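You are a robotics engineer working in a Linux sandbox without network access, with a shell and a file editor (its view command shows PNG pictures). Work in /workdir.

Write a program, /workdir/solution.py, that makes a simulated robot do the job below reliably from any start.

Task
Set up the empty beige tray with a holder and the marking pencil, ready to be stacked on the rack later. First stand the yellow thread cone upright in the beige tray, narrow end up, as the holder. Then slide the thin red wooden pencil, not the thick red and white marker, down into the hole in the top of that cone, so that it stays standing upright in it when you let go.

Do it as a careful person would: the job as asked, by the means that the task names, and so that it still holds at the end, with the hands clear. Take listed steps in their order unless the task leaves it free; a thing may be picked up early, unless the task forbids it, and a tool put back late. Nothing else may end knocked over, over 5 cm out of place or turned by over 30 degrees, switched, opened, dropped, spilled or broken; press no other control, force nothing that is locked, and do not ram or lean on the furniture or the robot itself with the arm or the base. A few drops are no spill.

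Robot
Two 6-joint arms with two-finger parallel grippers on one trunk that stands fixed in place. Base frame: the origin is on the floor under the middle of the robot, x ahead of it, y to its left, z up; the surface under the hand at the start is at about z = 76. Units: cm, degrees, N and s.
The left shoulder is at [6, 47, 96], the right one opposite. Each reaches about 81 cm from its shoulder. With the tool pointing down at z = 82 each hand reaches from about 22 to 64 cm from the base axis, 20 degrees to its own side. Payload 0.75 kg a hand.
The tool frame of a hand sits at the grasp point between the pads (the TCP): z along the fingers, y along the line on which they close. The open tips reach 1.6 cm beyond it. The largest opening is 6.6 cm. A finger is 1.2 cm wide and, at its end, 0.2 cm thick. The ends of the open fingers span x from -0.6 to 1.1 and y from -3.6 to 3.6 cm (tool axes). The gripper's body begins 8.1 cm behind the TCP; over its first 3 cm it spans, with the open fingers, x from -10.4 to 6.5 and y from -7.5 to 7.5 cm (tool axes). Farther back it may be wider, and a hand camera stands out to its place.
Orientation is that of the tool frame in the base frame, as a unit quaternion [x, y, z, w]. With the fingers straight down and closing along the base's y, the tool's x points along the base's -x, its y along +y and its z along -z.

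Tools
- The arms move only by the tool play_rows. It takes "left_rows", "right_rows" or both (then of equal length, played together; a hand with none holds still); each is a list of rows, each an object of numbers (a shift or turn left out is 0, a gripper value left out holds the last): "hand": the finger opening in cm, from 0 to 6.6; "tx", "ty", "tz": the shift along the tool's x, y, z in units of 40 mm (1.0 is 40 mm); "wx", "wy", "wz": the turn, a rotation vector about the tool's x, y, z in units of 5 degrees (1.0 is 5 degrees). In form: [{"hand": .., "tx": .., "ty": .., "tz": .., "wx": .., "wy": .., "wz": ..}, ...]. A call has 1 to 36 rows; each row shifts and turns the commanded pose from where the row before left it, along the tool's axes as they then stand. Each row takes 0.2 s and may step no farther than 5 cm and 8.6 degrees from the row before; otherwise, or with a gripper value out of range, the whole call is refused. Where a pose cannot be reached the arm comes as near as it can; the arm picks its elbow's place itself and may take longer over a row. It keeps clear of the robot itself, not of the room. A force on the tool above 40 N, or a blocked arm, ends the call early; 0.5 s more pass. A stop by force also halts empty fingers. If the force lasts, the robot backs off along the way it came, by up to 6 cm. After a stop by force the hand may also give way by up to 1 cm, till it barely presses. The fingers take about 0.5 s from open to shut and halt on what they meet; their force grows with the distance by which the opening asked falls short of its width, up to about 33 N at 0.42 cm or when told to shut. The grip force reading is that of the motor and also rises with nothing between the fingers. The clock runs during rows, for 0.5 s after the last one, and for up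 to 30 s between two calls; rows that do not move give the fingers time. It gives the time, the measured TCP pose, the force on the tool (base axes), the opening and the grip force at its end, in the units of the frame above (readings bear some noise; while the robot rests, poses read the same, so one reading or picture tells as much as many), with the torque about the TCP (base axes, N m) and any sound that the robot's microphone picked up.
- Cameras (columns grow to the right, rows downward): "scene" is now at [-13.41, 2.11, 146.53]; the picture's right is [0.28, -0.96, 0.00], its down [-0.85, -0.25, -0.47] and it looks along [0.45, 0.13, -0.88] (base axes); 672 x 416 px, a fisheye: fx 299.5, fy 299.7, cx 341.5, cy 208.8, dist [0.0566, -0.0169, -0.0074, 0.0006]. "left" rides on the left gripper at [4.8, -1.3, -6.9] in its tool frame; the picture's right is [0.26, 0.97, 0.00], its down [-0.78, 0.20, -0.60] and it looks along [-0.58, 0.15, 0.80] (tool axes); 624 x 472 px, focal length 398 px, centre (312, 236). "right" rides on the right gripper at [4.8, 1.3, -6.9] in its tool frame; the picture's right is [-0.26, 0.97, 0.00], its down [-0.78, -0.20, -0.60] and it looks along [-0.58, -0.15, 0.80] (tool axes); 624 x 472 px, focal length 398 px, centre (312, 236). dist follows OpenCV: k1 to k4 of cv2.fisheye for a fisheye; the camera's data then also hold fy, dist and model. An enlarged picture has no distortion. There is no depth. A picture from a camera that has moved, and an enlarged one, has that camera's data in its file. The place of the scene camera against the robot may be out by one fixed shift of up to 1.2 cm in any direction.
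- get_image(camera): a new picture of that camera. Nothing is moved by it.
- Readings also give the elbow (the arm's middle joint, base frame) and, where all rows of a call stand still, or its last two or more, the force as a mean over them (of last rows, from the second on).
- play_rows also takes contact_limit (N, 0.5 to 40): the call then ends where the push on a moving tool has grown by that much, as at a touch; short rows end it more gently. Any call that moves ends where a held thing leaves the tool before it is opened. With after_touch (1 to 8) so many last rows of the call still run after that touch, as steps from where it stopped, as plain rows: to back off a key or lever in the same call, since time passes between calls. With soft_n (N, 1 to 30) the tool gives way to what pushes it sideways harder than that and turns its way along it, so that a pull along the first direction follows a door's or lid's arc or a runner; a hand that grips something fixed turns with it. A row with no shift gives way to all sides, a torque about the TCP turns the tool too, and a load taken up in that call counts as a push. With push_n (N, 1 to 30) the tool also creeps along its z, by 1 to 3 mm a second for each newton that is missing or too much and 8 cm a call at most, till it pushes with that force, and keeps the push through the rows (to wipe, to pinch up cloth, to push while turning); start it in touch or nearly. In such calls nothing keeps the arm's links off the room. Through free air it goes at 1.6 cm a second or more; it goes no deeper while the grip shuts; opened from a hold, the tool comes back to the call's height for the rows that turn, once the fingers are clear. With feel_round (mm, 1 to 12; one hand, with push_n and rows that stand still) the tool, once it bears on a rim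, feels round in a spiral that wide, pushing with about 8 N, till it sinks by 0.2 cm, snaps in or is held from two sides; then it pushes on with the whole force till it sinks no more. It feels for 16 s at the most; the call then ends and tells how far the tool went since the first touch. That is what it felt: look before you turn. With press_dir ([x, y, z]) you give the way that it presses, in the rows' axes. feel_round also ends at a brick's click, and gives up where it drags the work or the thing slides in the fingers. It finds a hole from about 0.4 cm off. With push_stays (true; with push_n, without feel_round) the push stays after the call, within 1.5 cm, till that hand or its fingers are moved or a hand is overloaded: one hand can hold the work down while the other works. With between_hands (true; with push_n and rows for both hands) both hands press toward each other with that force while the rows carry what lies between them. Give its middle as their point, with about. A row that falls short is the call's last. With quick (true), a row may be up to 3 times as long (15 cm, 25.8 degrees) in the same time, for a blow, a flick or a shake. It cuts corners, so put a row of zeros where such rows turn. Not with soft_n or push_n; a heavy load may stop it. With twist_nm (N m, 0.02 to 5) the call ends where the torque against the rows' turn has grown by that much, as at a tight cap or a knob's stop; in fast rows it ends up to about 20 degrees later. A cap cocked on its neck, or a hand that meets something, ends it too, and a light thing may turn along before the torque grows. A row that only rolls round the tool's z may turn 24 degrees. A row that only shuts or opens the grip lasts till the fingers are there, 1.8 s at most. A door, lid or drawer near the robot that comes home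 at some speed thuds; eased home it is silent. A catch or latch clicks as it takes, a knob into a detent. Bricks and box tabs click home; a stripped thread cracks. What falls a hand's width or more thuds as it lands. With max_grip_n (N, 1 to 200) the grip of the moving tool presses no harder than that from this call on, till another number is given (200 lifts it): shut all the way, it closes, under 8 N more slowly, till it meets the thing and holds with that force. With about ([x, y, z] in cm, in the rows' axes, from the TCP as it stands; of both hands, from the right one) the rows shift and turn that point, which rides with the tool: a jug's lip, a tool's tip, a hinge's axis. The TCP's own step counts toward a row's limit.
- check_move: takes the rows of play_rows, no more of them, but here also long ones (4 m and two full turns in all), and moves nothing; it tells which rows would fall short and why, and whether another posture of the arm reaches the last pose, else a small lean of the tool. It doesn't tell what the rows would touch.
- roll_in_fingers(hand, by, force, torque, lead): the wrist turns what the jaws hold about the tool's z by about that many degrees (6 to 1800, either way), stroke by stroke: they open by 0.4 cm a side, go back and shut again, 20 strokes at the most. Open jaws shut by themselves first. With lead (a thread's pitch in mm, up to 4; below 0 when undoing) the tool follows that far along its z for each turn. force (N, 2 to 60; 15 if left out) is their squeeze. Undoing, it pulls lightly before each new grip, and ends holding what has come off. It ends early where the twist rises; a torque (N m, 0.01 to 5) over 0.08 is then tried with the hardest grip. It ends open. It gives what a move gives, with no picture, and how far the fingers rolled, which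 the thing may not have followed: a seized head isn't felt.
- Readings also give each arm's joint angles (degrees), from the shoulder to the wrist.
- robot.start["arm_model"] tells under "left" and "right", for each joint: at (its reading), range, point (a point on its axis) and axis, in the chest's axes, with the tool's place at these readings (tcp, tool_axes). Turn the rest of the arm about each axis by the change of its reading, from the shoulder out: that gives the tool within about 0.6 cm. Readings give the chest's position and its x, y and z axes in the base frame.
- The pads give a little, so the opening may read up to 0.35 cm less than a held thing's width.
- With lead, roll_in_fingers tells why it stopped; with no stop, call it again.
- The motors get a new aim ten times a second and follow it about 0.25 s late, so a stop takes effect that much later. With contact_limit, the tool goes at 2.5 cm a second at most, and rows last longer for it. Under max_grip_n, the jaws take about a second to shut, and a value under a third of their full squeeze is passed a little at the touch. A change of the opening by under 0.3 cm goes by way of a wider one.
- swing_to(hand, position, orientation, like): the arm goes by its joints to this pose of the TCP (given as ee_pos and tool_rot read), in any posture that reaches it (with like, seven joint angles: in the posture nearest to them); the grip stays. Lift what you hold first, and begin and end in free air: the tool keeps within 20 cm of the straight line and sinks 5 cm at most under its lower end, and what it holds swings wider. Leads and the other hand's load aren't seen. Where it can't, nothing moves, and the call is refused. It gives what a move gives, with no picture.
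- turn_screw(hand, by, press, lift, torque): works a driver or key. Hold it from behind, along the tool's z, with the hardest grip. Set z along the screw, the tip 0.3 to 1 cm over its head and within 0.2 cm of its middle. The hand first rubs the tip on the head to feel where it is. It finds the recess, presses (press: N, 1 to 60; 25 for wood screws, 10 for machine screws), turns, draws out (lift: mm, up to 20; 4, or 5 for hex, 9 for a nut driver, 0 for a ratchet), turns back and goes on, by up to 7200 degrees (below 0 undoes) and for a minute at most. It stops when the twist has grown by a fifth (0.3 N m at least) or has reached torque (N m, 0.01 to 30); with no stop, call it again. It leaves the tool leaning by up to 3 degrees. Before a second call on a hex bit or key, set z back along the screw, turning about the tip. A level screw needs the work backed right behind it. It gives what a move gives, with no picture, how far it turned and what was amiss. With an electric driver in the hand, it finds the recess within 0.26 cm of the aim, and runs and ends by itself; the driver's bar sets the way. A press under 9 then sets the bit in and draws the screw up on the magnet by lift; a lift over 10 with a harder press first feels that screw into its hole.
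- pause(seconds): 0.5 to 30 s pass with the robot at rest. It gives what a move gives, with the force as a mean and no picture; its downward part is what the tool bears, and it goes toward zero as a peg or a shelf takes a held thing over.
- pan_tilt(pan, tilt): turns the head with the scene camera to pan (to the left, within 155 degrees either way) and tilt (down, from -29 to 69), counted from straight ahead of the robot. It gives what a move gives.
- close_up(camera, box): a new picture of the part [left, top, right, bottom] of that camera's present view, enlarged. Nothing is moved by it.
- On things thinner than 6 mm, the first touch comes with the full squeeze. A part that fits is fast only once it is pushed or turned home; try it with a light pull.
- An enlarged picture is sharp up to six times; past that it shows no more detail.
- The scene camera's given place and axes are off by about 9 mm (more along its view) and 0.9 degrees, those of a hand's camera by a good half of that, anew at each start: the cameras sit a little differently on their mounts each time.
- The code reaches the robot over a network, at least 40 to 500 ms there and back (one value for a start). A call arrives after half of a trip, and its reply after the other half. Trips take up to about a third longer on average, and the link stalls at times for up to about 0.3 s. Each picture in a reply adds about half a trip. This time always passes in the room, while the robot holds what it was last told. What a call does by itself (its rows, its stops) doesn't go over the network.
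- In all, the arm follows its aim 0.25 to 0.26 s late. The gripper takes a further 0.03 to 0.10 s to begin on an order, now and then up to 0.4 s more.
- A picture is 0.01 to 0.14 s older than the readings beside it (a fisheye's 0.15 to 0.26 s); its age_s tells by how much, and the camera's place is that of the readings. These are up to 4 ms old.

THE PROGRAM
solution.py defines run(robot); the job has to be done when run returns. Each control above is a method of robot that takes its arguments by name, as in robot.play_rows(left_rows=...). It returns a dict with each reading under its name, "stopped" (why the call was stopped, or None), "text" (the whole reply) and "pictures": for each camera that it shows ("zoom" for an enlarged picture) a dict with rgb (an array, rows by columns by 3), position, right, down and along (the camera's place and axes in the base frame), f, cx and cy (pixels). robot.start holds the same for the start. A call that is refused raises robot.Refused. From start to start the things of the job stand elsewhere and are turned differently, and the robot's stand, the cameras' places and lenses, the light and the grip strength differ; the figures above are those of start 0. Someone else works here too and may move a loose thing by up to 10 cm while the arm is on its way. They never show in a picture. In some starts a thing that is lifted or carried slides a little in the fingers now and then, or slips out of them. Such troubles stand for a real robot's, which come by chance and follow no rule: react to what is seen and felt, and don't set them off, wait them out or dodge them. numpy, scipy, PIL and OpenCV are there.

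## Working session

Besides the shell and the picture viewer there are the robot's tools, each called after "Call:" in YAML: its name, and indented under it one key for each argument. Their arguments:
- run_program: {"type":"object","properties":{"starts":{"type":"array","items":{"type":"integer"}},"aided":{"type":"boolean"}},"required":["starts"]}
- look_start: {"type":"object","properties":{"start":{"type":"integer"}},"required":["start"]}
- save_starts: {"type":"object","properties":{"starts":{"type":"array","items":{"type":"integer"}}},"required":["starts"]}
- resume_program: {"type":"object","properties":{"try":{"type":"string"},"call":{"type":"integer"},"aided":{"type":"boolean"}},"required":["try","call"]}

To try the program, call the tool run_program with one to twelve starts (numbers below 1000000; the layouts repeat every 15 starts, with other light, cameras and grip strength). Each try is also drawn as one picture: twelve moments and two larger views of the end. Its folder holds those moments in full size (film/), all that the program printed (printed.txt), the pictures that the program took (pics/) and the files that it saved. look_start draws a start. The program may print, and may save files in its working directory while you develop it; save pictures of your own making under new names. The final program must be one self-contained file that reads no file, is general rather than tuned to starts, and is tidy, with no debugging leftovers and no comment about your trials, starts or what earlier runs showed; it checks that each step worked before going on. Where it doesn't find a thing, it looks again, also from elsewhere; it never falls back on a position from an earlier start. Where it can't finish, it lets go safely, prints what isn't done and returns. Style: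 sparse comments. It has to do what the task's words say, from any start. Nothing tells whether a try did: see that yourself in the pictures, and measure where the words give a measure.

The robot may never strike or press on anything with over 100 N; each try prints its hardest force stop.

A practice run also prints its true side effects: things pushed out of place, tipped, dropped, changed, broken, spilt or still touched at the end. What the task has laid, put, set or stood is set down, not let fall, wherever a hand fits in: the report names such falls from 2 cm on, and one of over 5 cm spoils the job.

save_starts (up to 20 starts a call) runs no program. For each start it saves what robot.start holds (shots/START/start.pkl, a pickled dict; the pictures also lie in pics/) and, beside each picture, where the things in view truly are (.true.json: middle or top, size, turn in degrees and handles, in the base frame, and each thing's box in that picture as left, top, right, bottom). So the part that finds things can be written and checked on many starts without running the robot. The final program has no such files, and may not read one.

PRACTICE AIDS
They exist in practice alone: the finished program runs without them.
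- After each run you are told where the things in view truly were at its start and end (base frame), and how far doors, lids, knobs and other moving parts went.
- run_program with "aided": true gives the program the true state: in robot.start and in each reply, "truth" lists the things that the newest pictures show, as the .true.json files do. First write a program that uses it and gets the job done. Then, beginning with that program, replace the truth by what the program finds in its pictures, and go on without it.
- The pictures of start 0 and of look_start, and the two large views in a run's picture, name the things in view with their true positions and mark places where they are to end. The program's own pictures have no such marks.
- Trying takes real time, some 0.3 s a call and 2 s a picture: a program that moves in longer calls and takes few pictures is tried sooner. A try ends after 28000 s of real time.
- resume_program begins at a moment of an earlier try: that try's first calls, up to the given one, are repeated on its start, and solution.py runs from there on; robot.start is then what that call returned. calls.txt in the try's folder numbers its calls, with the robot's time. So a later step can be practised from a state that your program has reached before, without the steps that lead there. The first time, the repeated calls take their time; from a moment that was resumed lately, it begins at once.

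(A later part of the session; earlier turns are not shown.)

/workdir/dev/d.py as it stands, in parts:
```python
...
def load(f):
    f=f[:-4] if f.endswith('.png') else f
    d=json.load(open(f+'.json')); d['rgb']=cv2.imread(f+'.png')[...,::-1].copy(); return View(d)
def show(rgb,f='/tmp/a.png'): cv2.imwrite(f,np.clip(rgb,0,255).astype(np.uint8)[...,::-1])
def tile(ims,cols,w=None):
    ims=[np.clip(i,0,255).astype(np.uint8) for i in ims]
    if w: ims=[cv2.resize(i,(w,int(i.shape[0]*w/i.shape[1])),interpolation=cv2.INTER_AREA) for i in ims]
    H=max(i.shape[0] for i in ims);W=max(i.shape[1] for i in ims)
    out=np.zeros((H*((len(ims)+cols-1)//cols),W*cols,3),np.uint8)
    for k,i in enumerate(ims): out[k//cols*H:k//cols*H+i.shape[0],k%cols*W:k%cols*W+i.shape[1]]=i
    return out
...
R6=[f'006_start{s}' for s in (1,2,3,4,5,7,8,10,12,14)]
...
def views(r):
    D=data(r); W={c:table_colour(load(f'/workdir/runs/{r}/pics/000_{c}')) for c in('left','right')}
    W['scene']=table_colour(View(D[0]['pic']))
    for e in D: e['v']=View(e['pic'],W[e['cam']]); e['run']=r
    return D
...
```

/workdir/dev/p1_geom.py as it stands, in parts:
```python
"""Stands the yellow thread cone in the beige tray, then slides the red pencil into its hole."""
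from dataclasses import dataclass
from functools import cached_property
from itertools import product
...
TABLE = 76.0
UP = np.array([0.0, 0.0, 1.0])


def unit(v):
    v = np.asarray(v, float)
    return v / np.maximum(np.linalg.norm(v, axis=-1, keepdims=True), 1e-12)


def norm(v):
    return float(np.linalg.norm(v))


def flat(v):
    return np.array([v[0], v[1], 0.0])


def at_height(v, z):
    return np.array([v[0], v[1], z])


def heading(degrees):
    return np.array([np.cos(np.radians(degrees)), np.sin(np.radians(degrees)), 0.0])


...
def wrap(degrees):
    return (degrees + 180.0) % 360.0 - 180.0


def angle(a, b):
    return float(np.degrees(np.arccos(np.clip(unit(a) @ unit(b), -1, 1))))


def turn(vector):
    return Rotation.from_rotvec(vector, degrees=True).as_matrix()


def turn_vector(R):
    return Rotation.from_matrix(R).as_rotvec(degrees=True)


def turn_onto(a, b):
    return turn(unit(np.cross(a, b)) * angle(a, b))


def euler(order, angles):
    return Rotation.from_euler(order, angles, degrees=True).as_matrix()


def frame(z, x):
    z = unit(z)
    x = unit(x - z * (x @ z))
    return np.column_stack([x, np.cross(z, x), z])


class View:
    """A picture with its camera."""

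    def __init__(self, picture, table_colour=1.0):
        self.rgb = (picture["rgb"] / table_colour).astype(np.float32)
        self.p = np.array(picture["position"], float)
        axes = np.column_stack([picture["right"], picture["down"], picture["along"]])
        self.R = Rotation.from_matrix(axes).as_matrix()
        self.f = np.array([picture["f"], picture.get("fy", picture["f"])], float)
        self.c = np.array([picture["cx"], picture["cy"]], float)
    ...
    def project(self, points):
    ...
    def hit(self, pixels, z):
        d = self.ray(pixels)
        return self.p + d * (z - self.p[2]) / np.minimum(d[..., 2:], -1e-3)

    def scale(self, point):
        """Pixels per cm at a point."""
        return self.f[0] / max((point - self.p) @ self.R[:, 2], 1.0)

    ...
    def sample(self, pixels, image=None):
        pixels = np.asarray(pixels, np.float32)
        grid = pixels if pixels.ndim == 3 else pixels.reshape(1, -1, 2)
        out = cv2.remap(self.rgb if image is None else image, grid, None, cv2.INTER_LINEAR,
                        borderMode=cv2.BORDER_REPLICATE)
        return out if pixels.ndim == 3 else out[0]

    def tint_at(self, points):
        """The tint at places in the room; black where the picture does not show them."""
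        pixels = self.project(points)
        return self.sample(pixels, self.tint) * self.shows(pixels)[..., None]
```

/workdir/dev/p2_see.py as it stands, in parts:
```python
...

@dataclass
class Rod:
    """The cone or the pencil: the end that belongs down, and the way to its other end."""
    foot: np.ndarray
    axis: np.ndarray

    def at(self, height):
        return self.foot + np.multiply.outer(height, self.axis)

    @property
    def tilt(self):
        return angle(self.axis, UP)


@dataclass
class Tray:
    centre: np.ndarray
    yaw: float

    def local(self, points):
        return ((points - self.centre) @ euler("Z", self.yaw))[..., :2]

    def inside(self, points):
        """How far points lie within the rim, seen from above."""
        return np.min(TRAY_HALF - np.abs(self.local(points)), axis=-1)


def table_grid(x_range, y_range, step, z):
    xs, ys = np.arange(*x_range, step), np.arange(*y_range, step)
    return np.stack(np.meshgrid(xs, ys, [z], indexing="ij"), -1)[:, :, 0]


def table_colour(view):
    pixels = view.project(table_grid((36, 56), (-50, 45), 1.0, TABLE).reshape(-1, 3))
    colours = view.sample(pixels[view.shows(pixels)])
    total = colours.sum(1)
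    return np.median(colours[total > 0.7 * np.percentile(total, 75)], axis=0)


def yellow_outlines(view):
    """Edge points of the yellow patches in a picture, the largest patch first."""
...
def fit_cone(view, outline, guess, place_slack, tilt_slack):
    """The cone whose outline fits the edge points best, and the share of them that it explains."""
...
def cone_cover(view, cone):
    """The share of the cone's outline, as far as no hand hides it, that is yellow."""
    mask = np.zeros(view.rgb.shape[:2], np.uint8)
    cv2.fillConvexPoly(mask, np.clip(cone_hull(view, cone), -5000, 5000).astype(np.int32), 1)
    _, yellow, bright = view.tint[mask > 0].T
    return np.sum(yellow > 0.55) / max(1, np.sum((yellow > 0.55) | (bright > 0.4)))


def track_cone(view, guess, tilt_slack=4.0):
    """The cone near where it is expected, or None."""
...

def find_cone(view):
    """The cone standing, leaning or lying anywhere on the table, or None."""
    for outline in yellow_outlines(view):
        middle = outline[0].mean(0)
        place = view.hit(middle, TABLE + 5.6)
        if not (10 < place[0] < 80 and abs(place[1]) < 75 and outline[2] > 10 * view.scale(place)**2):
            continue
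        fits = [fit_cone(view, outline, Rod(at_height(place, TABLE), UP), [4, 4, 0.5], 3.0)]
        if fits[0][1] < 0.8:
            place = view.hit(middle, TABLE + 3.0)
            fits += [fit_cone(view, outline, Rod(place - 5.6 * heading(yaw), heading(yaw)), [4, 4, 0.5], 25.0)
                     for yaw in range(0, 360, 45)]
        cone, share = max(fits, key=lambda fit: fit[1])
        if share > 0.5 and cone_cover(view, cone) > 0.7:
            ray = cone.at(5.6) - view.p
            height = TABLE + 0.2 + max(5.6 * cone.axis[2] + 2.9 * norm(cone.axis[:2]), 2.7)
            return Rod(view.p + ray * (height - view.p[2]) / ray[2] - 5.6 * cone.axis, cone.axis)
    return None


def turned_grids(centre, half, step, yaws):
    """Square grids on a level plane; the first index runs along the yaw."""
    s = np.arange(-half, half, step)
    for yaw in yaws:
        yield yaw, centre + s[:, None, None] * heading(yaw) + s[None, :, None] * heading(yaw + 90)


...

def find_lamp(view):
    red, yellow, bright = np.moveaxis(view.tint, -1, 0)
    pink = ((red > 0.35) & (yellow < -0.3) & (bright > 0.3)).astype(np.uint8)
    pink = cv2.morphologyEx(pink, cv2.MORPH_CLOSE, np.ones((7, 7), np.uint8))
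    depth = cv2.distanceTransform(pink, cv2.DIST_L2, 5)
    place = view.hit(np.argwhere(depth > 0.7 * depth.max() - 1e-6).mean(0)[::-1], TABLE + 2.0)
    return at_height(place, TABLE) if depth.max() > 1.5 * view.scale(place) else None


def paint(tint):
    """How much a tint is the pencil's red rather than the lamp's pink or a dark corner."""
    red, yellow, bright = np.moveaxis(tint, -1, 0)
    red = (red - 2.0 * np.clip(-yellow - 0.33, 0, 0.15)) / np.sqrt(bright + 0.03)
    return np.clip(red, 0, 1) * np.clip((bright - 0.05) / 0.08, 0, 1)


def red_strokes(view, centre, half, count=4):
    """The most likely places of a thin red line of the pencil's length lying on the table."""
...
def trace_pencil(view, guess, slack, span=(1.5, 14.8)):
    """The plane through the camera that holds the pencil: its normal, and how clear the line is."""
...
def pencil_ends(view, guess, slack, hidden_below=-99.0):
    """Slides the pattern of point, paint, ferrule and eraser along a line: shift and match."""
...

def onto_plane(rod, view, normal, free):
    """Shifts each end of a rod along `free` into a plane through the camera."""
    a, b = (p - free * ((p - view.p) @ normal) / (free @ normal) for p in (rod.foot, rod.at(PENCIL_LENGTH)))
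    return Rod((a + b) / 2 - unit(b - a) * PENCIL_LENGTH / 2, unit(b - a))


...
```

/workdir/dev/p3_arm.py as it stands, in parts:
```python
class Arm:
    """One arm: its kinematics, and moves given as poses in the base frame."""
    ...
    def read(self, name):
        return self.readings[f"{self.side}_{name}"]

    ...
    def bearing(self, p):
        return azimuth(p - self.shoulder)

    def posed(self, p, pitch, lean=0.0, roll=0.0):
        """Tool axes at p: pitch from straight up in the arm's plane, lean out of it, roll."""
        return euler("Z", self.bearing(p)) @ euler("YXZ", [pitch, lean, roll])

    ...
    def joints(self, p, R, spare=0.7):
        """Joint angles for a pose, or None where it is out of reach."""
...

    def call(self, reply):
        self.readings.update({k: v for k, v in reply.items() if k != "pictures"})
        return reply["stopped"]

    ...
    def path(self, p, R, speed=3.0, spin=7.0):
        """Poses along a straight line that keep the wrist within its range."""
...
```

```bash
cd /workdir; cat > /tmp/t.py <<'E'
exec(open('/workdir/dev/d.py').read())
ims=[]
for r in R6:
    D=views(r); v=D[0]['v']
    f=sorted(glob.glob(f'runs/{r}/pics/*scene.png'))[1]; w=load(f); w=View(dict(json.load(open(f[:-4]+'.json')),rgb=w.rgb),table_colour(w))
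    G=table_grid((15,76),(-65,45),0.5,TABLE); t=w.tint_at(G)
    red,yel,br=np.moveaxis(t,-1,0)
    bare=(abs(red)<0.13)&(yel>-0.3)&(br>0.5)
    im=w.sample(w.project(G))*[185,172,140]
    pink=(t[...,0]>0.17)&(t[...,1]<-0.22)&(t[...,2]>0.3)
    m=np.dstack([bare*255]*3).astype(float); m[pink]=[255,0,255]
    ims.append(np.hstack([im[::-1,::-1],m[::-1,::-1]]))
    L=[x for x in json.load(open(f'shots/{r[9:]}/pics/000_scene.true.json')) if x['name']=='gooseneck lamp'] if os.path.exists(f'shots/{r[9:]}/pics/000_scene.true.json') else None
    print(r,f,table_colour(load(f)),table_colour(View(D[0]['pic'])))
show(cv2.resize(tile(ims,2),None,fx=2,fy=2,interpolation=cv2.INTER_NEAREST))
E
./py /tmp/t.py; ls shots/3 shots/3/pics
```

```text
shots/3:
pics
start.pkl

shots/3/pics:
000_left.json
000_left.png
000_left.true.json
000_right.json
000_right.png
000_right.true.json
000_scene.json
000_scene.png
000_scene.true.jsonTraceback (most recent call last):
  File "/tmp/t.py", line 13, in <module>
    L=[x for x in json.load(open(f'shots/{r[9:]}/pics/000_scene.true.json')) if x['name']=='gooseneck lamp'] if os.path.exists(f'shots/{r[9:]}/pics/000_scene.true.json') else None
                                                                                ~^^^^^^^^
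TypeError: string indices must be integers, not 'str'
```

View /tmp/a.png

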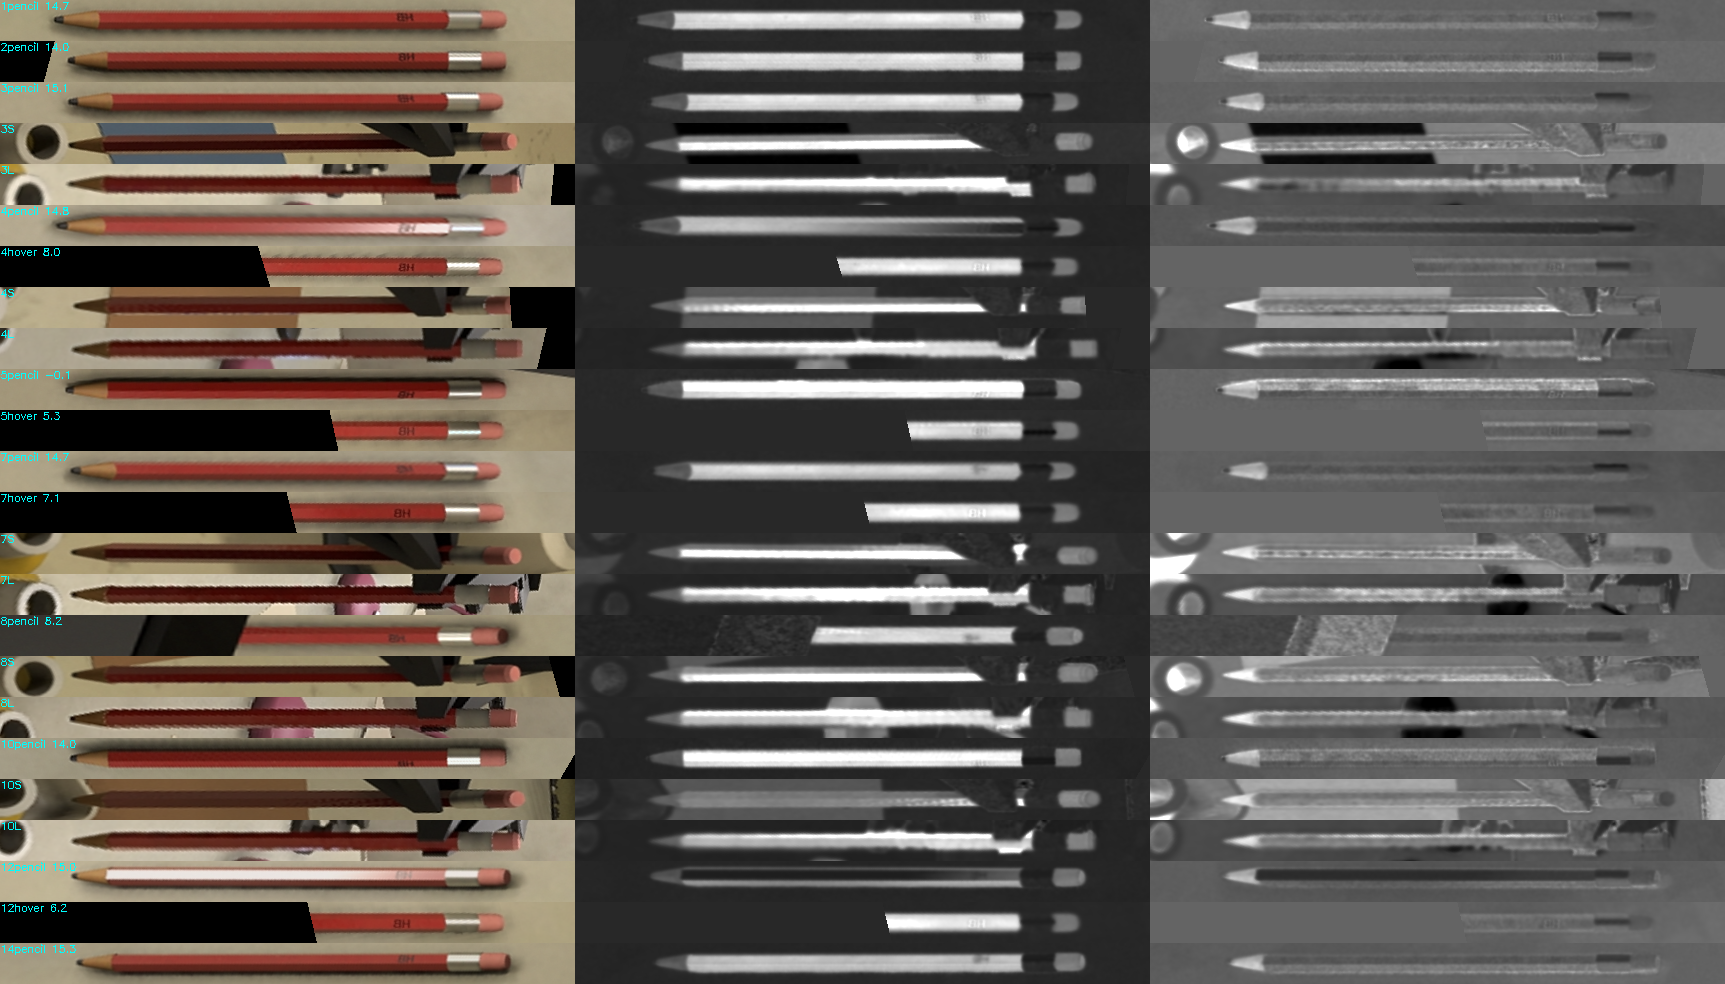

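```bash
cd /workdir; sed -i '/gooseneck lamp/d' /tmp/t.py; ./py /tmp/t.py
```

```text
006_start1 runs/006_start1/pics/005_scene.png [171.58 164.32 129.75] [169.5  162.1  131.86]
006_start2 runs/006_start2/pics/006_scene.png [169.69 155.3  123.71] [161.37 148.42 122.09]
006_start3 runs/006_start3/pics/006_scene.png [168.88 158.41 131.87] [166.65 158.04 134.16]
006_start4 runs/006_start4/pics/005_scene.png [190.97 168.22 124.64] [191.98 169.75 128.62]
006_start5 runs/006_start5/pics/005_scene.png [175.   155.59 119.34] [171.53 152.87 119.6 ]
006_start7 runs/006_start7/pics/006_scene.png [189.   178.41 149.33] [183.29 175.11 149.16]
006_start8 runs/006_start8/pics/006_scene.png [165.18 153.44 128.38] [158.45 147.6  126.53]
006_start10 runs/006_start10/pics/005_scene.png [189.32 172.56 135.52] [193.47 176.26 143.  ]
006_start12 runs/006_start12/pics/005_scene.png [197.88 186.91 149.8 ] [199.47 190.08 155.  ]
006_start14 runs/006_start14/pics/006_scene.png [212.08 195.63 160.26] [209.89 195.63 163.25]
```

View /tmp/a.png

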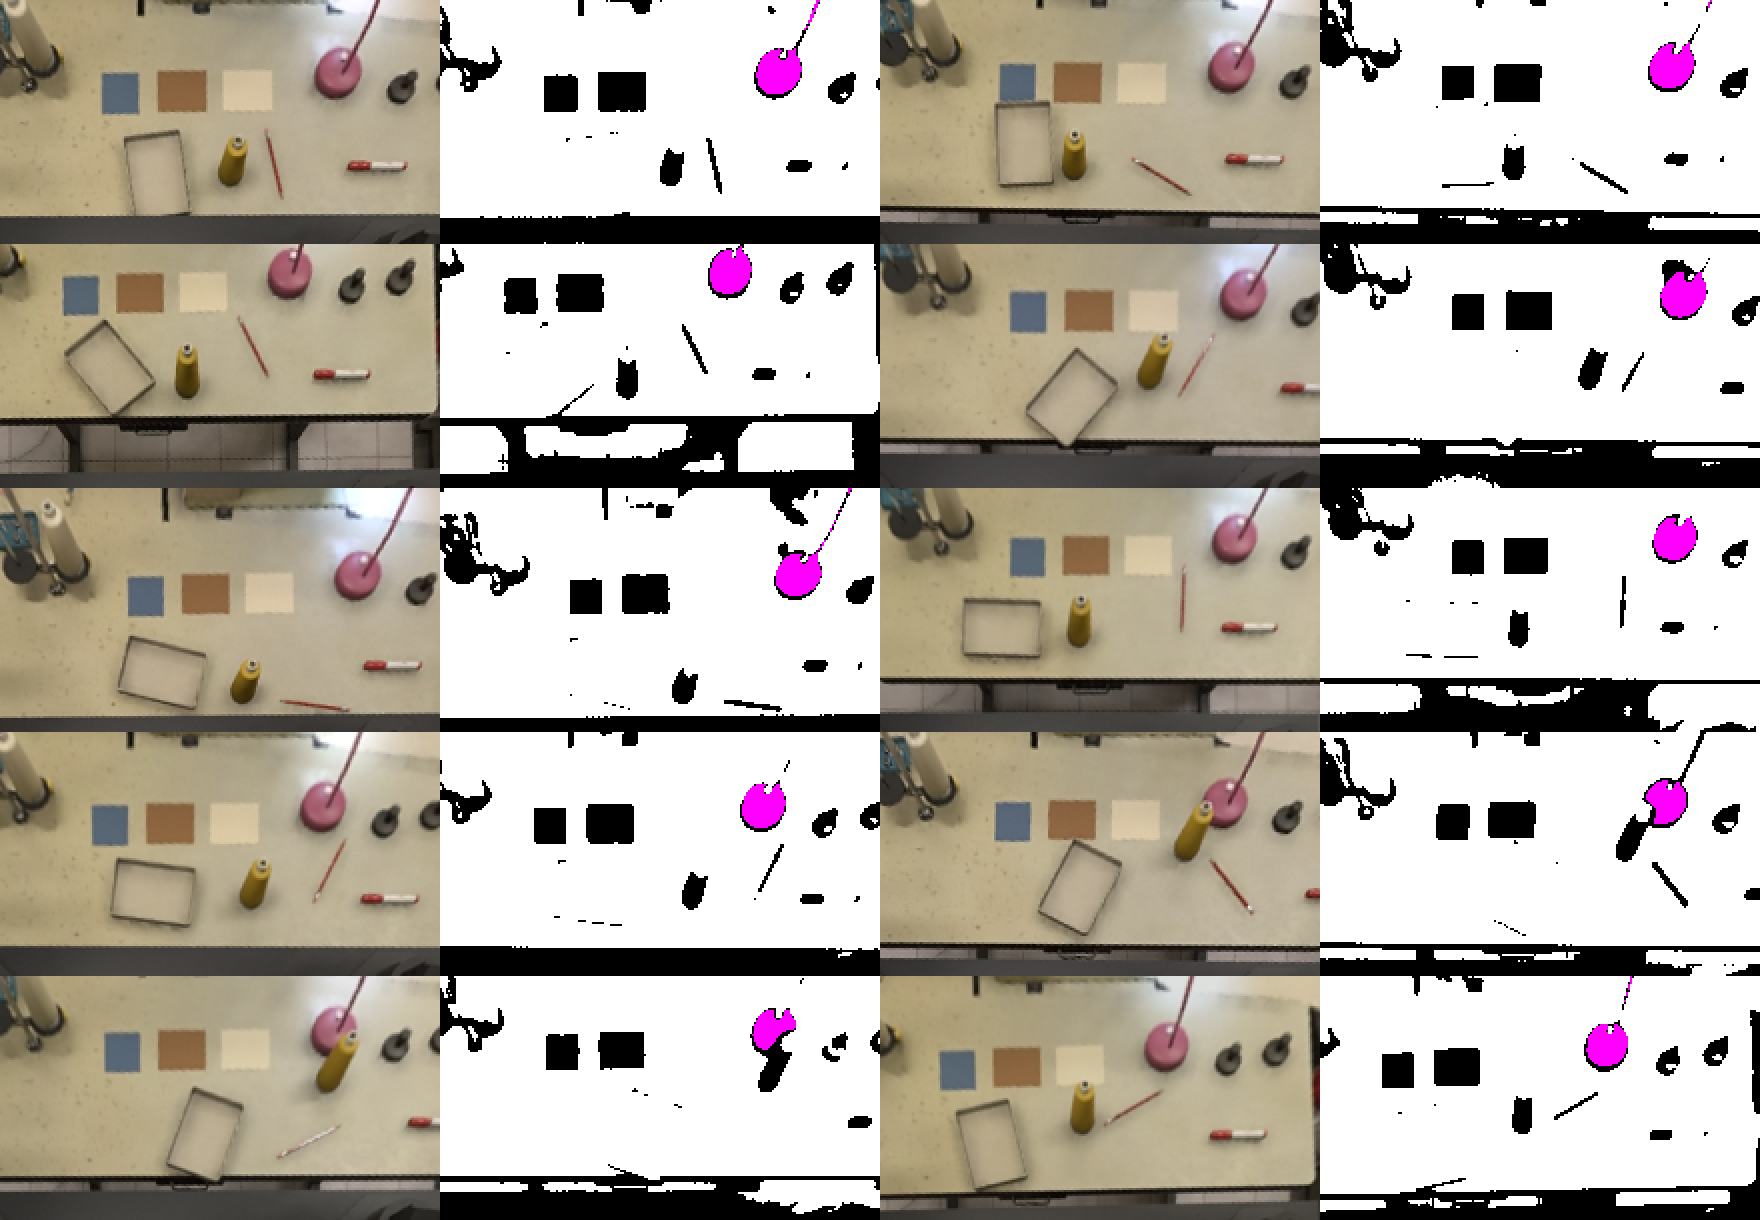

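```bash
cd /workdir; cp -r dev dev_old; python3 - <<'E'
s=open('dev/p1_geom.py').read()
s=s.replace('''from dataclasses import dataclass
''','''from contextlib import suppress
from copy import copy
from dataclasses import dataclass
''')
s=s.replace('''UP = np.array([0.0, 0.0, 1.0])

''','''UP = np.array([0.0, 0.0, 1.0])

CONE_HEIGHT = 11.6
CONE_PROFILE = [(1.2, 3.1), (10.05, 2.19), (10.34, 1.67)]  # height and radius of the thread
PENCIL_LENGTH = 17.2
TRAY_HALF = np.array([10.0, 7.0])
TRAY_FLOOR = 0.4
TRAY_RIM = 2.0

OPEN = 6.6
PENCIL_OPENING = 2.6
TRAVEL_HEIGHT = 100.0
CARRY_GAP = 3.8
ATTEMPTS = 16


class Setback(Exception):
    """A step went wrong; the job goes on from a new look at the table."""

''')
s=s.replace('''def at_height(v, z):''','''def apart(points, place):
    """Distance as seen from above."""
    return np.linalg.norm((points - place)[..., :2], axis=-1)


def at_height(v, z):''')
s=s.replace('''class View:
''','''@dataclass
class Rod:
    """The cone or the pencil: the end that belongs down, and the way to its other end."""
    foot: np.ndarray
    axis: np.ndarray

    def at(self, height):
        return self.foot + np.multiply.outer(height, self.axis)

    @property
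    def tilt(self):
        return angle(self.axis, UP)

    def seen_from(self, p, R):
        return Rod((self.foot - p) @ R, self.axis @ R)

    def carried_to(self, p, R):
        return Rod(p + R @ self.foot, R @ self.axis)


@dataclass
class Tray:
    centre: np.ndarray
    yaw: float

    def inside(self, points):
        """How far points lie within the rim, seen from above."""
        local = (points - self.centre) @ euler("Z", self.yaw)
        return np.min(TRAY_HALF - np.abs(local[..., :2]), axis=-1)


class View:
''')
s+='''
    def aligned(self, seen, known):
        """This view, with its camera moved so that a cone seen in it is where it is known to be."""
        view, Q = copy(self), turn_onto(seen.axis, known.axis)
        view.R, view.p = Q @ self.R, known.at(CONE_HEIGHT) + Q @ (self.p - seen.at(CONE_HEIGHT))
        return view

    def along_ray(self, point, z):
        return self.p + (point - self.p) * (z - self.p[2]) / (point[2] - self.p[2])
'''
open('dev/p1_geom.py','w').write(s)

s=open('dev/p2_see.py').read()
s='\n\n'+s[s.index('def table_grid'):]
a=s.index('def find_cone(view)'); b=s.index('def turned_grids')
s=s[:a]+'''def underside(cone):
    """The height of the cone's lowest point."""
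    return min(cone.at(h)[2] - r * norm(cone.axis[:2]) for h, r in [(0.0, 3.1), CONE_PROFILE[1]])


def find_cone(view):
    """The cone standing, leaning or lying anywhere on the table, or None."""
    for outline in yellow_outlines(view):
        middle = outline[0].mean(0)
        place = view.hit(middle, TABLE + 5.6)
        if not (10 < place[0] < 80 and abs(place[1]) < 75 and outline[2] > 10 * view.scale(place)**2):
            continue
        cone, share = fit_cone(view, outline, Rod(at_height(place, TABLE), UP), [4, 4, 0.5], 3.0)
        if share < 0.68 or cone.tilt > 8:
            place = view.hit(middle, TABLE + 3.0)
            fits = [fit_cone(view, outline, Rod(place - 5.6 * heading(yaw), heading(yaw)), [4, 4, 0.5], 25.0)
                    for yaw in range(0, 360, 45)]
            cone, share = max([(cone, share + 0.08), *fits], key=lambda fit: fit[1])
        if share > 0.5 and cone_cover(view, cone) > 0.7:
            middle = view.along_ray(cone.at(5.6), cone.at(5.6)[2] + TABLE + 0.2 - underside(cone))
            axis = UP if cone.tilt < 6 else cone.axis
            return Rod(middle - 5.6 * axis, axis)
    return None


'''+s[b:]
a=s.index('def find_lamp(view)'); b=s.index('def paint')
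s=s[:a]+'''class Table:
    """Where the table top is bare, and where the lamp stands on it."""

    def __init__(self, view):
        self.grid = table_grid((15, 76), (-65, 55), 0.5, TABLE)
        red, yellow, bright = np.moveaxis(view.tint_at(self.grid), -1, 0)
        self.bare = (np.abs(red) < 0.13) & (yellow > -0.3) & (bright > 0.5)
        pink = ndimage.distance_transform_edt((red > 0.17) & (yellow < -0.22) & (bright > 0.3))
        self.lamp = self.grid[pink >= pink.max() / 2].mean(0) - [1.5, 0, 0] if pink.max() > 4 else None

    def room(self, without):
        """Per grid point: the distance to the nearest thing or edge, not counting a rod that has gone."""
        gone = apart(self.grid[:, :, None], without.at(np.arange(0, 20.0, 2))).min(-1) < 4
        return 0.5 * ndimage.distance_transform_edt(np.pad(self.bare | gone, 1))[1:-1, 1:-1]


'''+s[b:]
a=s.index('def onto_plane')
s=s[:a]+'''def crossing(planes, guess):
    """The rod in which two planes (normal, point) meet, level with a guess."""
    normals = [normal for normal, _ in planes]
    axis = unit(np.cross(*normals))
    axis *= np.sign(axis @ guess.axis)
    return Rod(np.linalg.solve([*normals, axis], [n @ p for n, p in planes] + [axis @ guess.foot]), axis)


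def at_rest(view, pencil, tray):
    """Moves a pencil along the lines of sight to where the table, the tray's floor and its rim bear it."""
    along = np.linspace(-0.5, 0.5, 70) * PENCIL_LENGTH
    slopes = np.linspace(-0.4, 0.4, 81)
    for _ in range(3):
        inside = tray.inside(pencil.at(along + PENCIL_LENGTH / 2))
        ground = np.full(70, TRAY_FLOOR * (inside.mean() > 0))
        if inside.max() > 0.8 and inside.min() < -0.8:
            ground = np.where(np.abs(inside) < 0.3, TRAY_RIM, TRAY_FLOOR * (inside > 0))
        middles = (ground - np.outer(slopes, along)).max(1) + 0.01 * np.abs(slopes)
        heights = TABLE + 0.4 + middles.min() + slopes[middles.argmin()] * along[[0, -1]]
        a, b = map(view.along_ray, pencil.at([0, PENCIL_LENGTH]), heights)
        pencil = Rod((a + b) / 2 - unit(b - a) * PENCIL_LENGTH / 2, unit(b - a))
    return pencil


def lying_pencil(view, guess, slack, tray):
    """The pencil lying near a guess, and how much of its pattern is seen (cm)."""
    for reach in (slack, 0.4):
        normal, _ = trace_pencil(view, guess, reach)
        if normal is None:
            return None, 0.0
        level = frame(guess.axis, UP)[:, 0]
        guess = at_rest(view, crossing([(normal, view.p), (level, guess.foot)], guess), tray)
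    turned = Rod(guess.at(PENCIL_LENGTH), -guess.axis)
    fits = [(rod, *pencil_ends(view, rod, slack + 1.5)) for rod in (guess, turned)]
    rod, shift, match = fits[int(fits[1][2] > fits[0][2] + 0.3)]
    return Rod(rod.at(shift), rod.axis), match


def standing_pencil(views, guess, slack, cone):
    """The pencil over or in the cone's hole, from two views, or None."""
    for reach in (slack, 0.5):
        hidden = (cone.at(CONE_HEIGHT) - guess.foot) @ guess.axis
        span = (np.clip(hidden + 0.8, 1.5, 13), 13.0 if hidden < 5 else 17.0)
        normals = [trace_pencil(view, guess, reach, span)[0] for view in views]
        if any(normal is None for normal in normals):
            return None
        guess = crossing([(normal, view.p) for normal, view in zip(normals, views)], guess)
    shifts, matches = np.transpose([pencil_ends(view, guess, 3.5, hidden) for view in views])
    if matches.max() < 2.5:
        return None
    agreed = abs(shifts[0] - shifts[1]) < 1
    return Rod(guess.at(shifts.mean() if agreed else shifts[matches.argmax()]), guess.axis)


def holds_pencil(view, cone):
    """Whether the pencil stands in the cone, all the way down."""
    normal, _ = trace_pencil(view, cone, 1.2, (12.3, 17.0))
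    if normal is None or abs((cone.at(CONE_HEIGHT) - view.p) @ normal) > 0.5:
        return False
    pencil = crossing([(normal, view.p), (unit(np.cross(normal, UP)), cone.foot)], cone)
    shift, match = pencil_ends(view, pencil, 3.5, CONE_HEIGHT)
    return abs(shift) < 1.5 and match > 2.5 and pencil.tilt < 12


class Eyes:
    """The cameras; `shift` is the scene camera's error as a hand's camera has measured it."""

    def __init__(self, robot):
        self.robot, self.shift = robot, np.zeros(3)
        self.colours = {side: table_colour(View(robot.start["pictures"][side])) for side in ("left", "right")}
        robot.pan_tilt(pan=-10, tilt=52)
        self.wide = View(robot.get_image(camera="scene")["pictures"]["scene"])
        self.colours["scene"] = table_colour(self.wide)

    def developed(self, picture, camera):
        view = View(picture, self.colours[camera])
        if camera == "scene":
            view.p += self.shift
        return view

    def view(self, camera):
        return self.developed(self.robot.get_image(camera=camera)["pictures"][camera], camera)

    def zoom(self, point, half):
        radius = min(half * self.wide.f[0] / norm(point - self.wide.p), self.wide.size[1] / 2 - 1)
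        middle = np.clip(self.wide.project(point - self.shift), radius, self.wide.size - radius)
        box = np.r_[middle - radius, middle + radius].tolist()
        return self.developed(self.robot.close_up(camera="scene", box=box)["pictures"]["zoom"], "scene")
'''
open('dev/p2_see.py','w').write(s)

s=open('dev/p3_arm.py').read()
s=s[:s.index('    def call(self, reply)')]
s=s.replace('''    @property
    def width(self):''','''    @property
    def pose(self):
        return self.p, self.R

    @property
    def width(self):''')
s+='''    def nearest(self, p, angles):
        """The pose with these angles, drawn toward the middle of the arm's range till it is in reach."""
        R = self.posed(p, *angles)
        inward = at_height(self.shoulder + 42 * heading(self.bearing(p)), p[2]) - p
        places = (p + share * inward for share in np.linspace(0, 1, 31))
        return next((place for place in places if self.joints(place, R) is not None), p), R

    def line(self, start, end, shares):
        """Poses along a straight line that keep the wrist within its range."""
        a0, a1 = self.angles(*start), self.angles(*end)
        places = [start[0] + share * (end[0] - start[0]) for share in shares]
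        return [(p, self.posed(p, *(a0 + share * (a1 - a0)))) for p, share in zip(places, shares)]

    def swing(self, end):
        return norm(self.angles(*end) - self.angles(*self.pose)) + abs(self.bearing(end[0]) - self.bearing(self.p))

    def rows(self, poses):
        steps = [[*((p1 - p0) @ R0 / 4), *(turn_vector(R0.T @ R1) / 5)]
                 for (p0, R0), (p1, R1) in zip(poses, poses[1:])]
        return [dict(zip(("tx", "ty", "tz", "wx", "wy", "wz"), map(float, step))) for step in steps]

    def route(self, p, R):
        """Stops that lead to a pose over the things on the table, turning the hand near the robot."""
        high = max(p[2], TRAVEL_HEIGHT)
        old, new = self.angles(*self.pose), self.angles(p, R)
        stops = [(at_height(self.p, TRAVEL_HEIGHT), old)] if self.p[2] < TRAVEL_HEIGHT - 3 else []
        if norm(new - old) > 30:
            stops += [(np.array([min(place[0], 36.0), place[1], high]), angles)
                      for place, angles in ((self.p, old), (p, new)) if place[0] > 38]
        return [self.nearest(*stop) for stop in [*stops, (at_height(p, high), new), (p, new)]]

    def can_pass(self, stops):
        poses = [self.pose]
        for stop in stops:
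            poses += self.line(poses[-1], stop, np.linspace(0, 1, 36 // len(stops) + 1)[1:])
        try:
            return "fall short" not in self.robot.check_move(**{f"{self.side}_rows": self.rows(poses)})["text"]
        except self.robot.Refused:
            return False

    def play(self, rows, **options):
        for i in range(0, len(rows), 36):
            reply = self.robot.play_rows(**{f"{self.side}_rows": rows[i:i + 36]}, **options)
            self.readings.update(reply)
            if reply["stopped"]:
                raise Setback(f"the {self.side} arm was stopped: {reply['stopped']}")

    def move(self, p, R=None, speed=3.0, spin=7.0):
        """Goes to a pose at about `speed` cm and `spin` degrees a row."""
        end = (p, self.R if R is None else R)
        count = int(np.ceil(1.35 * max(norm(p - self.p) / speed, self.swing(end) / spin, 0.1)))
        while True:
            t = np.linspace(0, 1, count + 1)
            poses = self.line(self.pose, end, 0.3 * t + 0.7 * t * t * (3 - 2 * t))
            if all(norm(turn_vector(a[1].T @ b[1])) < 8.3 for a, b in zip(poses, poses[1:])):
                return self.play(self.rows(poses))
            count += 2

    def reach(self, p, R=None, within=0.3, **pace):
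        """Goes to a pose and takes up what the soft joints leave of the way."""
        R = self.R if R is None else R
        for _ in range(4):
            self.move(p, R, **pace)
            if norm(p - self.p) < within and norm(turn_vector(R.T @ self.R)) < 1.5:
                break

    def travel(self, p, R, within=0.5):
        *stops, end = self.route(p, R)
        for stop in stops:
            if norm(stop[0] - end[0]) > 1:
                self.move(*stop)
        self.reach(*end, within=within)

    def grip(self, opening, **options):
        self.play([{"hand": float(opening)}, {}, {}], **options)

    def press_down(self):
        """Creeps down till the hand or its load bears on something."""
        for _ in range(4):
            height = self.p[2]
            self.play([{}] * 7, push_n=2.5, press_dir=(-self.R[2]).tolist())
            if height - self.p[2] < 0.25:
                return
        raise Setback("the hand found nothing to bear on")

    def park(self):
        p = np.array([28.0, -50.0 * self.sign, 112.0])
        if norm(self.p - p) > 4 or angle(self.R[:, 2], -UP) > 10:
            self.travel(p, self.posed(p, 180), within=3)


@dataclass
class Grasp:
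    """A hold on a rod: how far from its foot, from which side, and the tool's pitch against it."""
    arm: Arm
    height: float
    side: np.ndarray
    pitch: float
    flip: float = 0.0
    ahead: float = 0.0
    roll: float = None

    def pose(self, rod, back=0.0):
        R = frame(rod.axis, self.side) @ euler("YZ", [self.pitch, self.flip])
        p = rod.at(self.height) - self.ahead * R[:, 2]
        pitch, lean, roll = self.arm.angles(p, R)
        self.roll = roll if self.roll is None else self.roll + wrap(roll - self.roll)
        return p - back * R[:, 2], self.arm.posed(p, pitch, lean, np.clip(self.roll, -168, 168))

    @property
    def held(self):
        """The rod in the tool's frame once the pads have centred it."""
        axis = UP @ euler("YZ", [self.pitch, self.flip])
        return Rod(np.array([0, 0, self.ahead]) - self.height * axis, axis)


def placing(held, goal, facing):
    """The tool pose that brings a held rod to a goal, with the hand facing that way round it."""
    R = frame(goal.axis, facing) @ frame(held.axis, np.array([-1.0, 0.0, 1.0])).T
    return goal.foot - R @ held.foot, R


def hand_balls(p, R, opening):
    """The hand as balls: their middles and radii, the fingertips first."""
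    y = opening / 2
    half = [(0, y + 0.1, 1.2, 0.4), (0, y + 0.7, -1.5, 0.9), (0, y + 1.5, -5, 1.8), (0, 5.2, -10.5, 2.6),
            (4.8, 1.0, -8.5, 2.4), (-7.6, 2.0, -11, 3.5), (0, 0, -11, 3.5), (0, 0, -16, 4.0), (0, 0, -21, 4.5)]
    balls = np.array([(x, sign * y, z, r) for x, y, z, r in half for sign in (1, -1)])
    return p + balls[:, :3] @ R.T, balls[:, 3]
'''
open('dev/p3_arm.py','w').write(s)
E
cat > dev/p4_job.py <<'E'


class Job:
    def __init__(self, robot):
        readings = dict(robot.start)
        self.arms = [Arm(robot, readings, side) for side in ("right", "left")]
        self.eyes = self.table = self.tray = self.cone = self.pencil = None
        self.cone_set_down = False
        self.cone_done = False
        self.load = self.holder = self.held = self.ground = None
        self.robot = robot

    def step(self):
        """Looks at the table and does the next thing that is missing; true once nothing is."""
        self.survey()
        self.cone_done = self.cone_set_down and self.cone.tilt < 6 and self.tray.inside(self.cone.foot) > 3.3
        if not self.cone_done:
            if self.pencil is not None:
                self.pencil = self.search(self.find_pencil, self.pencil.at(8.6))
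            self.move_cone()
            return False
        if holds_pencil(self.eyes.zoom(self.cone.at(9.0), 11), self.cone):
            return True
        self.pencil = self.search(self.find_pencil, self.pencil and self.pencil.at(8.6))
        if self.pencil is None:
            raise Setback("the pencil is not to be seen")
        grasp = self.plan_pencil(self.cone)
        if grasp is None:
            self.move_cone(to_free_pencil=True)
        else:
            self.move_pencil(grasp)
        return False

    # Looking

    def looks(self, near):
        if near is not None:
            yield self.eyes.zoom(near, 19), near, 19
        for y in (-12, 22, -40):
            centre = np.array([42.0, y, TABLE])
            yield self.eyes.zoom(centre, 38), centre, 38
        for arm in self.arms:
            for y in (35, 8):
                p = np.array([28.0, -y * arm.sign, 106.0])
                arm.travel(p, frame(-UP, heading(180)), within=3)
                yield self.eyes.view(arm.side), at_height(p, TABLE) + [12, 0, 0], 28
            arm.park()

    def search(self, find, near):
        """Looks where a thing was, then over the table, then through the hands' cameras."""
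        found = next(filter(None, (find(*look) for look in self.looks(near))), None)
        for arm in self.arms:
            arm.park()
        return found

    def find_cone(self, view, centre, half):
        cone = find_cone(view)
        return cone and (half > 20 and find_cone(self.eyes.zoom(cone.at(5.6), 11)) or cone)

    def find_tray(self, view, centre, half):
        tray, clearness = find_tray(view, centre, half)
        return tray if clearness > 0.35 else None

    def find_pencil(self, view, centre, half):
        fits = []
        for stroke in red_strokes(view, centre, half):
            from_hand = view.p[2] < 130
            closer = view if from_hand else self.eyes.zoom(stroke.at(8.6), 13)
            fits.append(lying_pencil(closer, stroke, 2.5, self.tray))
            if fits[-1][1] > 12:
                break
        pencil, match = max(fits, key=lambda fit: fit[1], default=(None, 0.0))
        return pencil if match > (11 if half < 20 else 7) else None

    def survey(self):
        for arm in self.arms:
            arm.park()
        self.eyes = self.eyes or Eyes(self.robot)
        self.table = Table(self.eyes.view("scene"))
        self.cone = self.search(self.find_cone, self.cone and self.cone.at(5.6))
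        if self.cone is None:
            raise Setback("the yellow cone is not to be seen")
        self.tray = self.search(self.find_tray, self.tray and self.tray.centre)
        if self.tray is None:
            raise Setback("the beige tray is not to be seen")

    def calibrate(self, error):
        error = flat(error)
        self.eyes.shift += error
        self.tray.centre += error
        self.table.grid += error
        if self.table.lamp is not None:
            self.table.lamp += error

    # Room to move

    def clearance(self, pose, opening, cone=None):
        """The least gap between the hand and the table, the tray's rim, the lamp and the cone."""
        middles, radii = hand_balls(*pose, opening)
        z = middles[:, 2] - TABLE
        gaps = [np.where(radii > 2, z, 99), np.hypot(self.tray.inside(middles), np.maximum(z - TRAY_RIM, 0))]
        if self.table.lamp is not None:
            gaps.append(np.hypot(np.maximum(apart(middles, self.table.lamp) - 5.8, 0), np.maximum(z - 3.5, 0)))
            gaps.append(apart(middles, self.table.lamp - [1.5, 0, 0]) - 2.5)
        if cone is not None:
            gaps += [np.linalg.norm(middles - cone.at(h), axis=1) - r for h, r in ((2, 3.3), (5.5, 3), (9.4, 2.7))]
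        return (np.min(gaps, axis=0) - radii).min()

    def possible(self, arm, poses, opening, cone=None, gap=0.5):
        return all(arm.joints(*pose) is not None and self.clearance(pose, opening, cone) > gap for pose in poses)

    def room(self):
        rod = self.cone if self.load is None else getattr(self, self.load)
        return np.minimum(self.table.room(rod), -self.tray.inside(self.table.grid))

    def clear_spot(self, *arms):
        """The roomiest place on the table that these arms reach."""
        grid = self.table.grid
        score = np.minimum(self.room(), 11) - np.maximum(0, 31 - grid[..., 0]) - 0.03 * apart(grid, arms[0].p)
        if self.table.lamp is not None:
            score -= 0.7 * np.maximum(0, 21 - apart(grid, self.table.lamp))
        for arm in arms:
            score -= 0.5 * np.maximum(0, np.abs(apart(grid, arm.shoulder) - 43) - 8)
        return grid[np.unravel_index(score.argmax(), score.shape)].copy()

    def free_for_cone(self, place):
        room = self.room().flat[apart(self.table.grid, place).argmin()]
        return room > 3.8 or self.tray.inside(place) > 4.3

    # The cone

    def cone_goals(self, to_free_pencil):
        """Places in the tray, the middle first, that leave a fallen pencil free."""
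        offsets = sorted(product((0, -3, 3, -5.3, 5.3), (0, -2.3, 2.3)), key=lambda offset: np.hypot(*offset))
        goals = [Rod(self.tray.centre + euler("Z", self.tray.yaw) @ [*offset, TRAY_FLOOR], UP) for offset in offsets]
        if self.pencil is None:
            return goals
        goals = [goal for goal in goals if apart(self.pencil.at(np.arange(18.0)), goal.foot).min() > 4.3]
        freeing = [goal for goal in goals if next(self.pencil_grasps(goal), None)]
        return freeing if to_free_pencil else freeing or goals

    def cone_grasps(self, arm, to_stand=True):
        if self.cone.tilt < 45:
            for offset, pitch in product((0, 20, -20), (135, 120, 150, 110, 165, 180)):
                yield Grasp(arm, 7.4, heading(arm.bearing(self.cone.foot) + offset), pitch)
        else:
            ways = product((125, 115, 135, 105), [0]) if to_stand else product((90, 70, 110), (0, 180))
            for lean, (pitch, flip) in product((0, 12, -12), ways):
                yield Grasp(arm, 6.8, turn(lean * self.cone.axis) @ -UP, pitch, flip)

    def cone_moves(self, to_free_pencil):
        """Grasps and goals: into the tray, or else to a place from which that can be done."""
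        arms = sorted(self.arms, key=lambda arm: apart(self.cone.foot, arm.shoulder) - 10 * arm.sign)
        for goal in self.cone_goals(to_free_pencil):
            yield from ((grasp, goal) for arm in arms for grasp in self.cone_grasps(arm))
        for arm in [] if to_free_pencil else arms:
            spot = self.clear_spot(arm) if self.cone.tilt > 45 else self.clear_spot(*arms)
            if self.cone.tilt > 45 or apart(spot, self.cone.foot) > 5:
                yield from ((grasp, Rod(spot, UP)) for grasp in self.cone_grasps(arm))
            for way in (120, -120) if self.cone.tilt > 45 else ():
                axis = unit(heading(arm.bearing(spot) + way) - 0.1 * UP)
                yield from ((grasp, Rod(spot + 3.1 * UP - 5 * axis, axis)) for grasp in self.cone_grasps(arm, False))

    def cone_pose(self, arm, held, goal):
        p, R = placing(held, goal, heading(arm.bearing(goal.foot)) if goal.tilt < 45 else -UP)
        return p, R

    def move_cone(self, to_free_pencil=False):
        checks = 0
        for grasp, goal in self.cone_moves(to_free_pencil):
            arm = grasp.arm
            p, R = self.cone_pose(arm, grasp.held, goal)
            poses = [grasp.pose(self.cone, 9.5), grasp.pose(self.cone), (p + CARRY_GAP * UP, R), (p, R)]
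            if self.possible(arm, poses, OPEN) and checks < 40:
                checks += 1
                if arm.can_pass(arm.route(*poses[0]) + poses[1:]):
                    break
        else:
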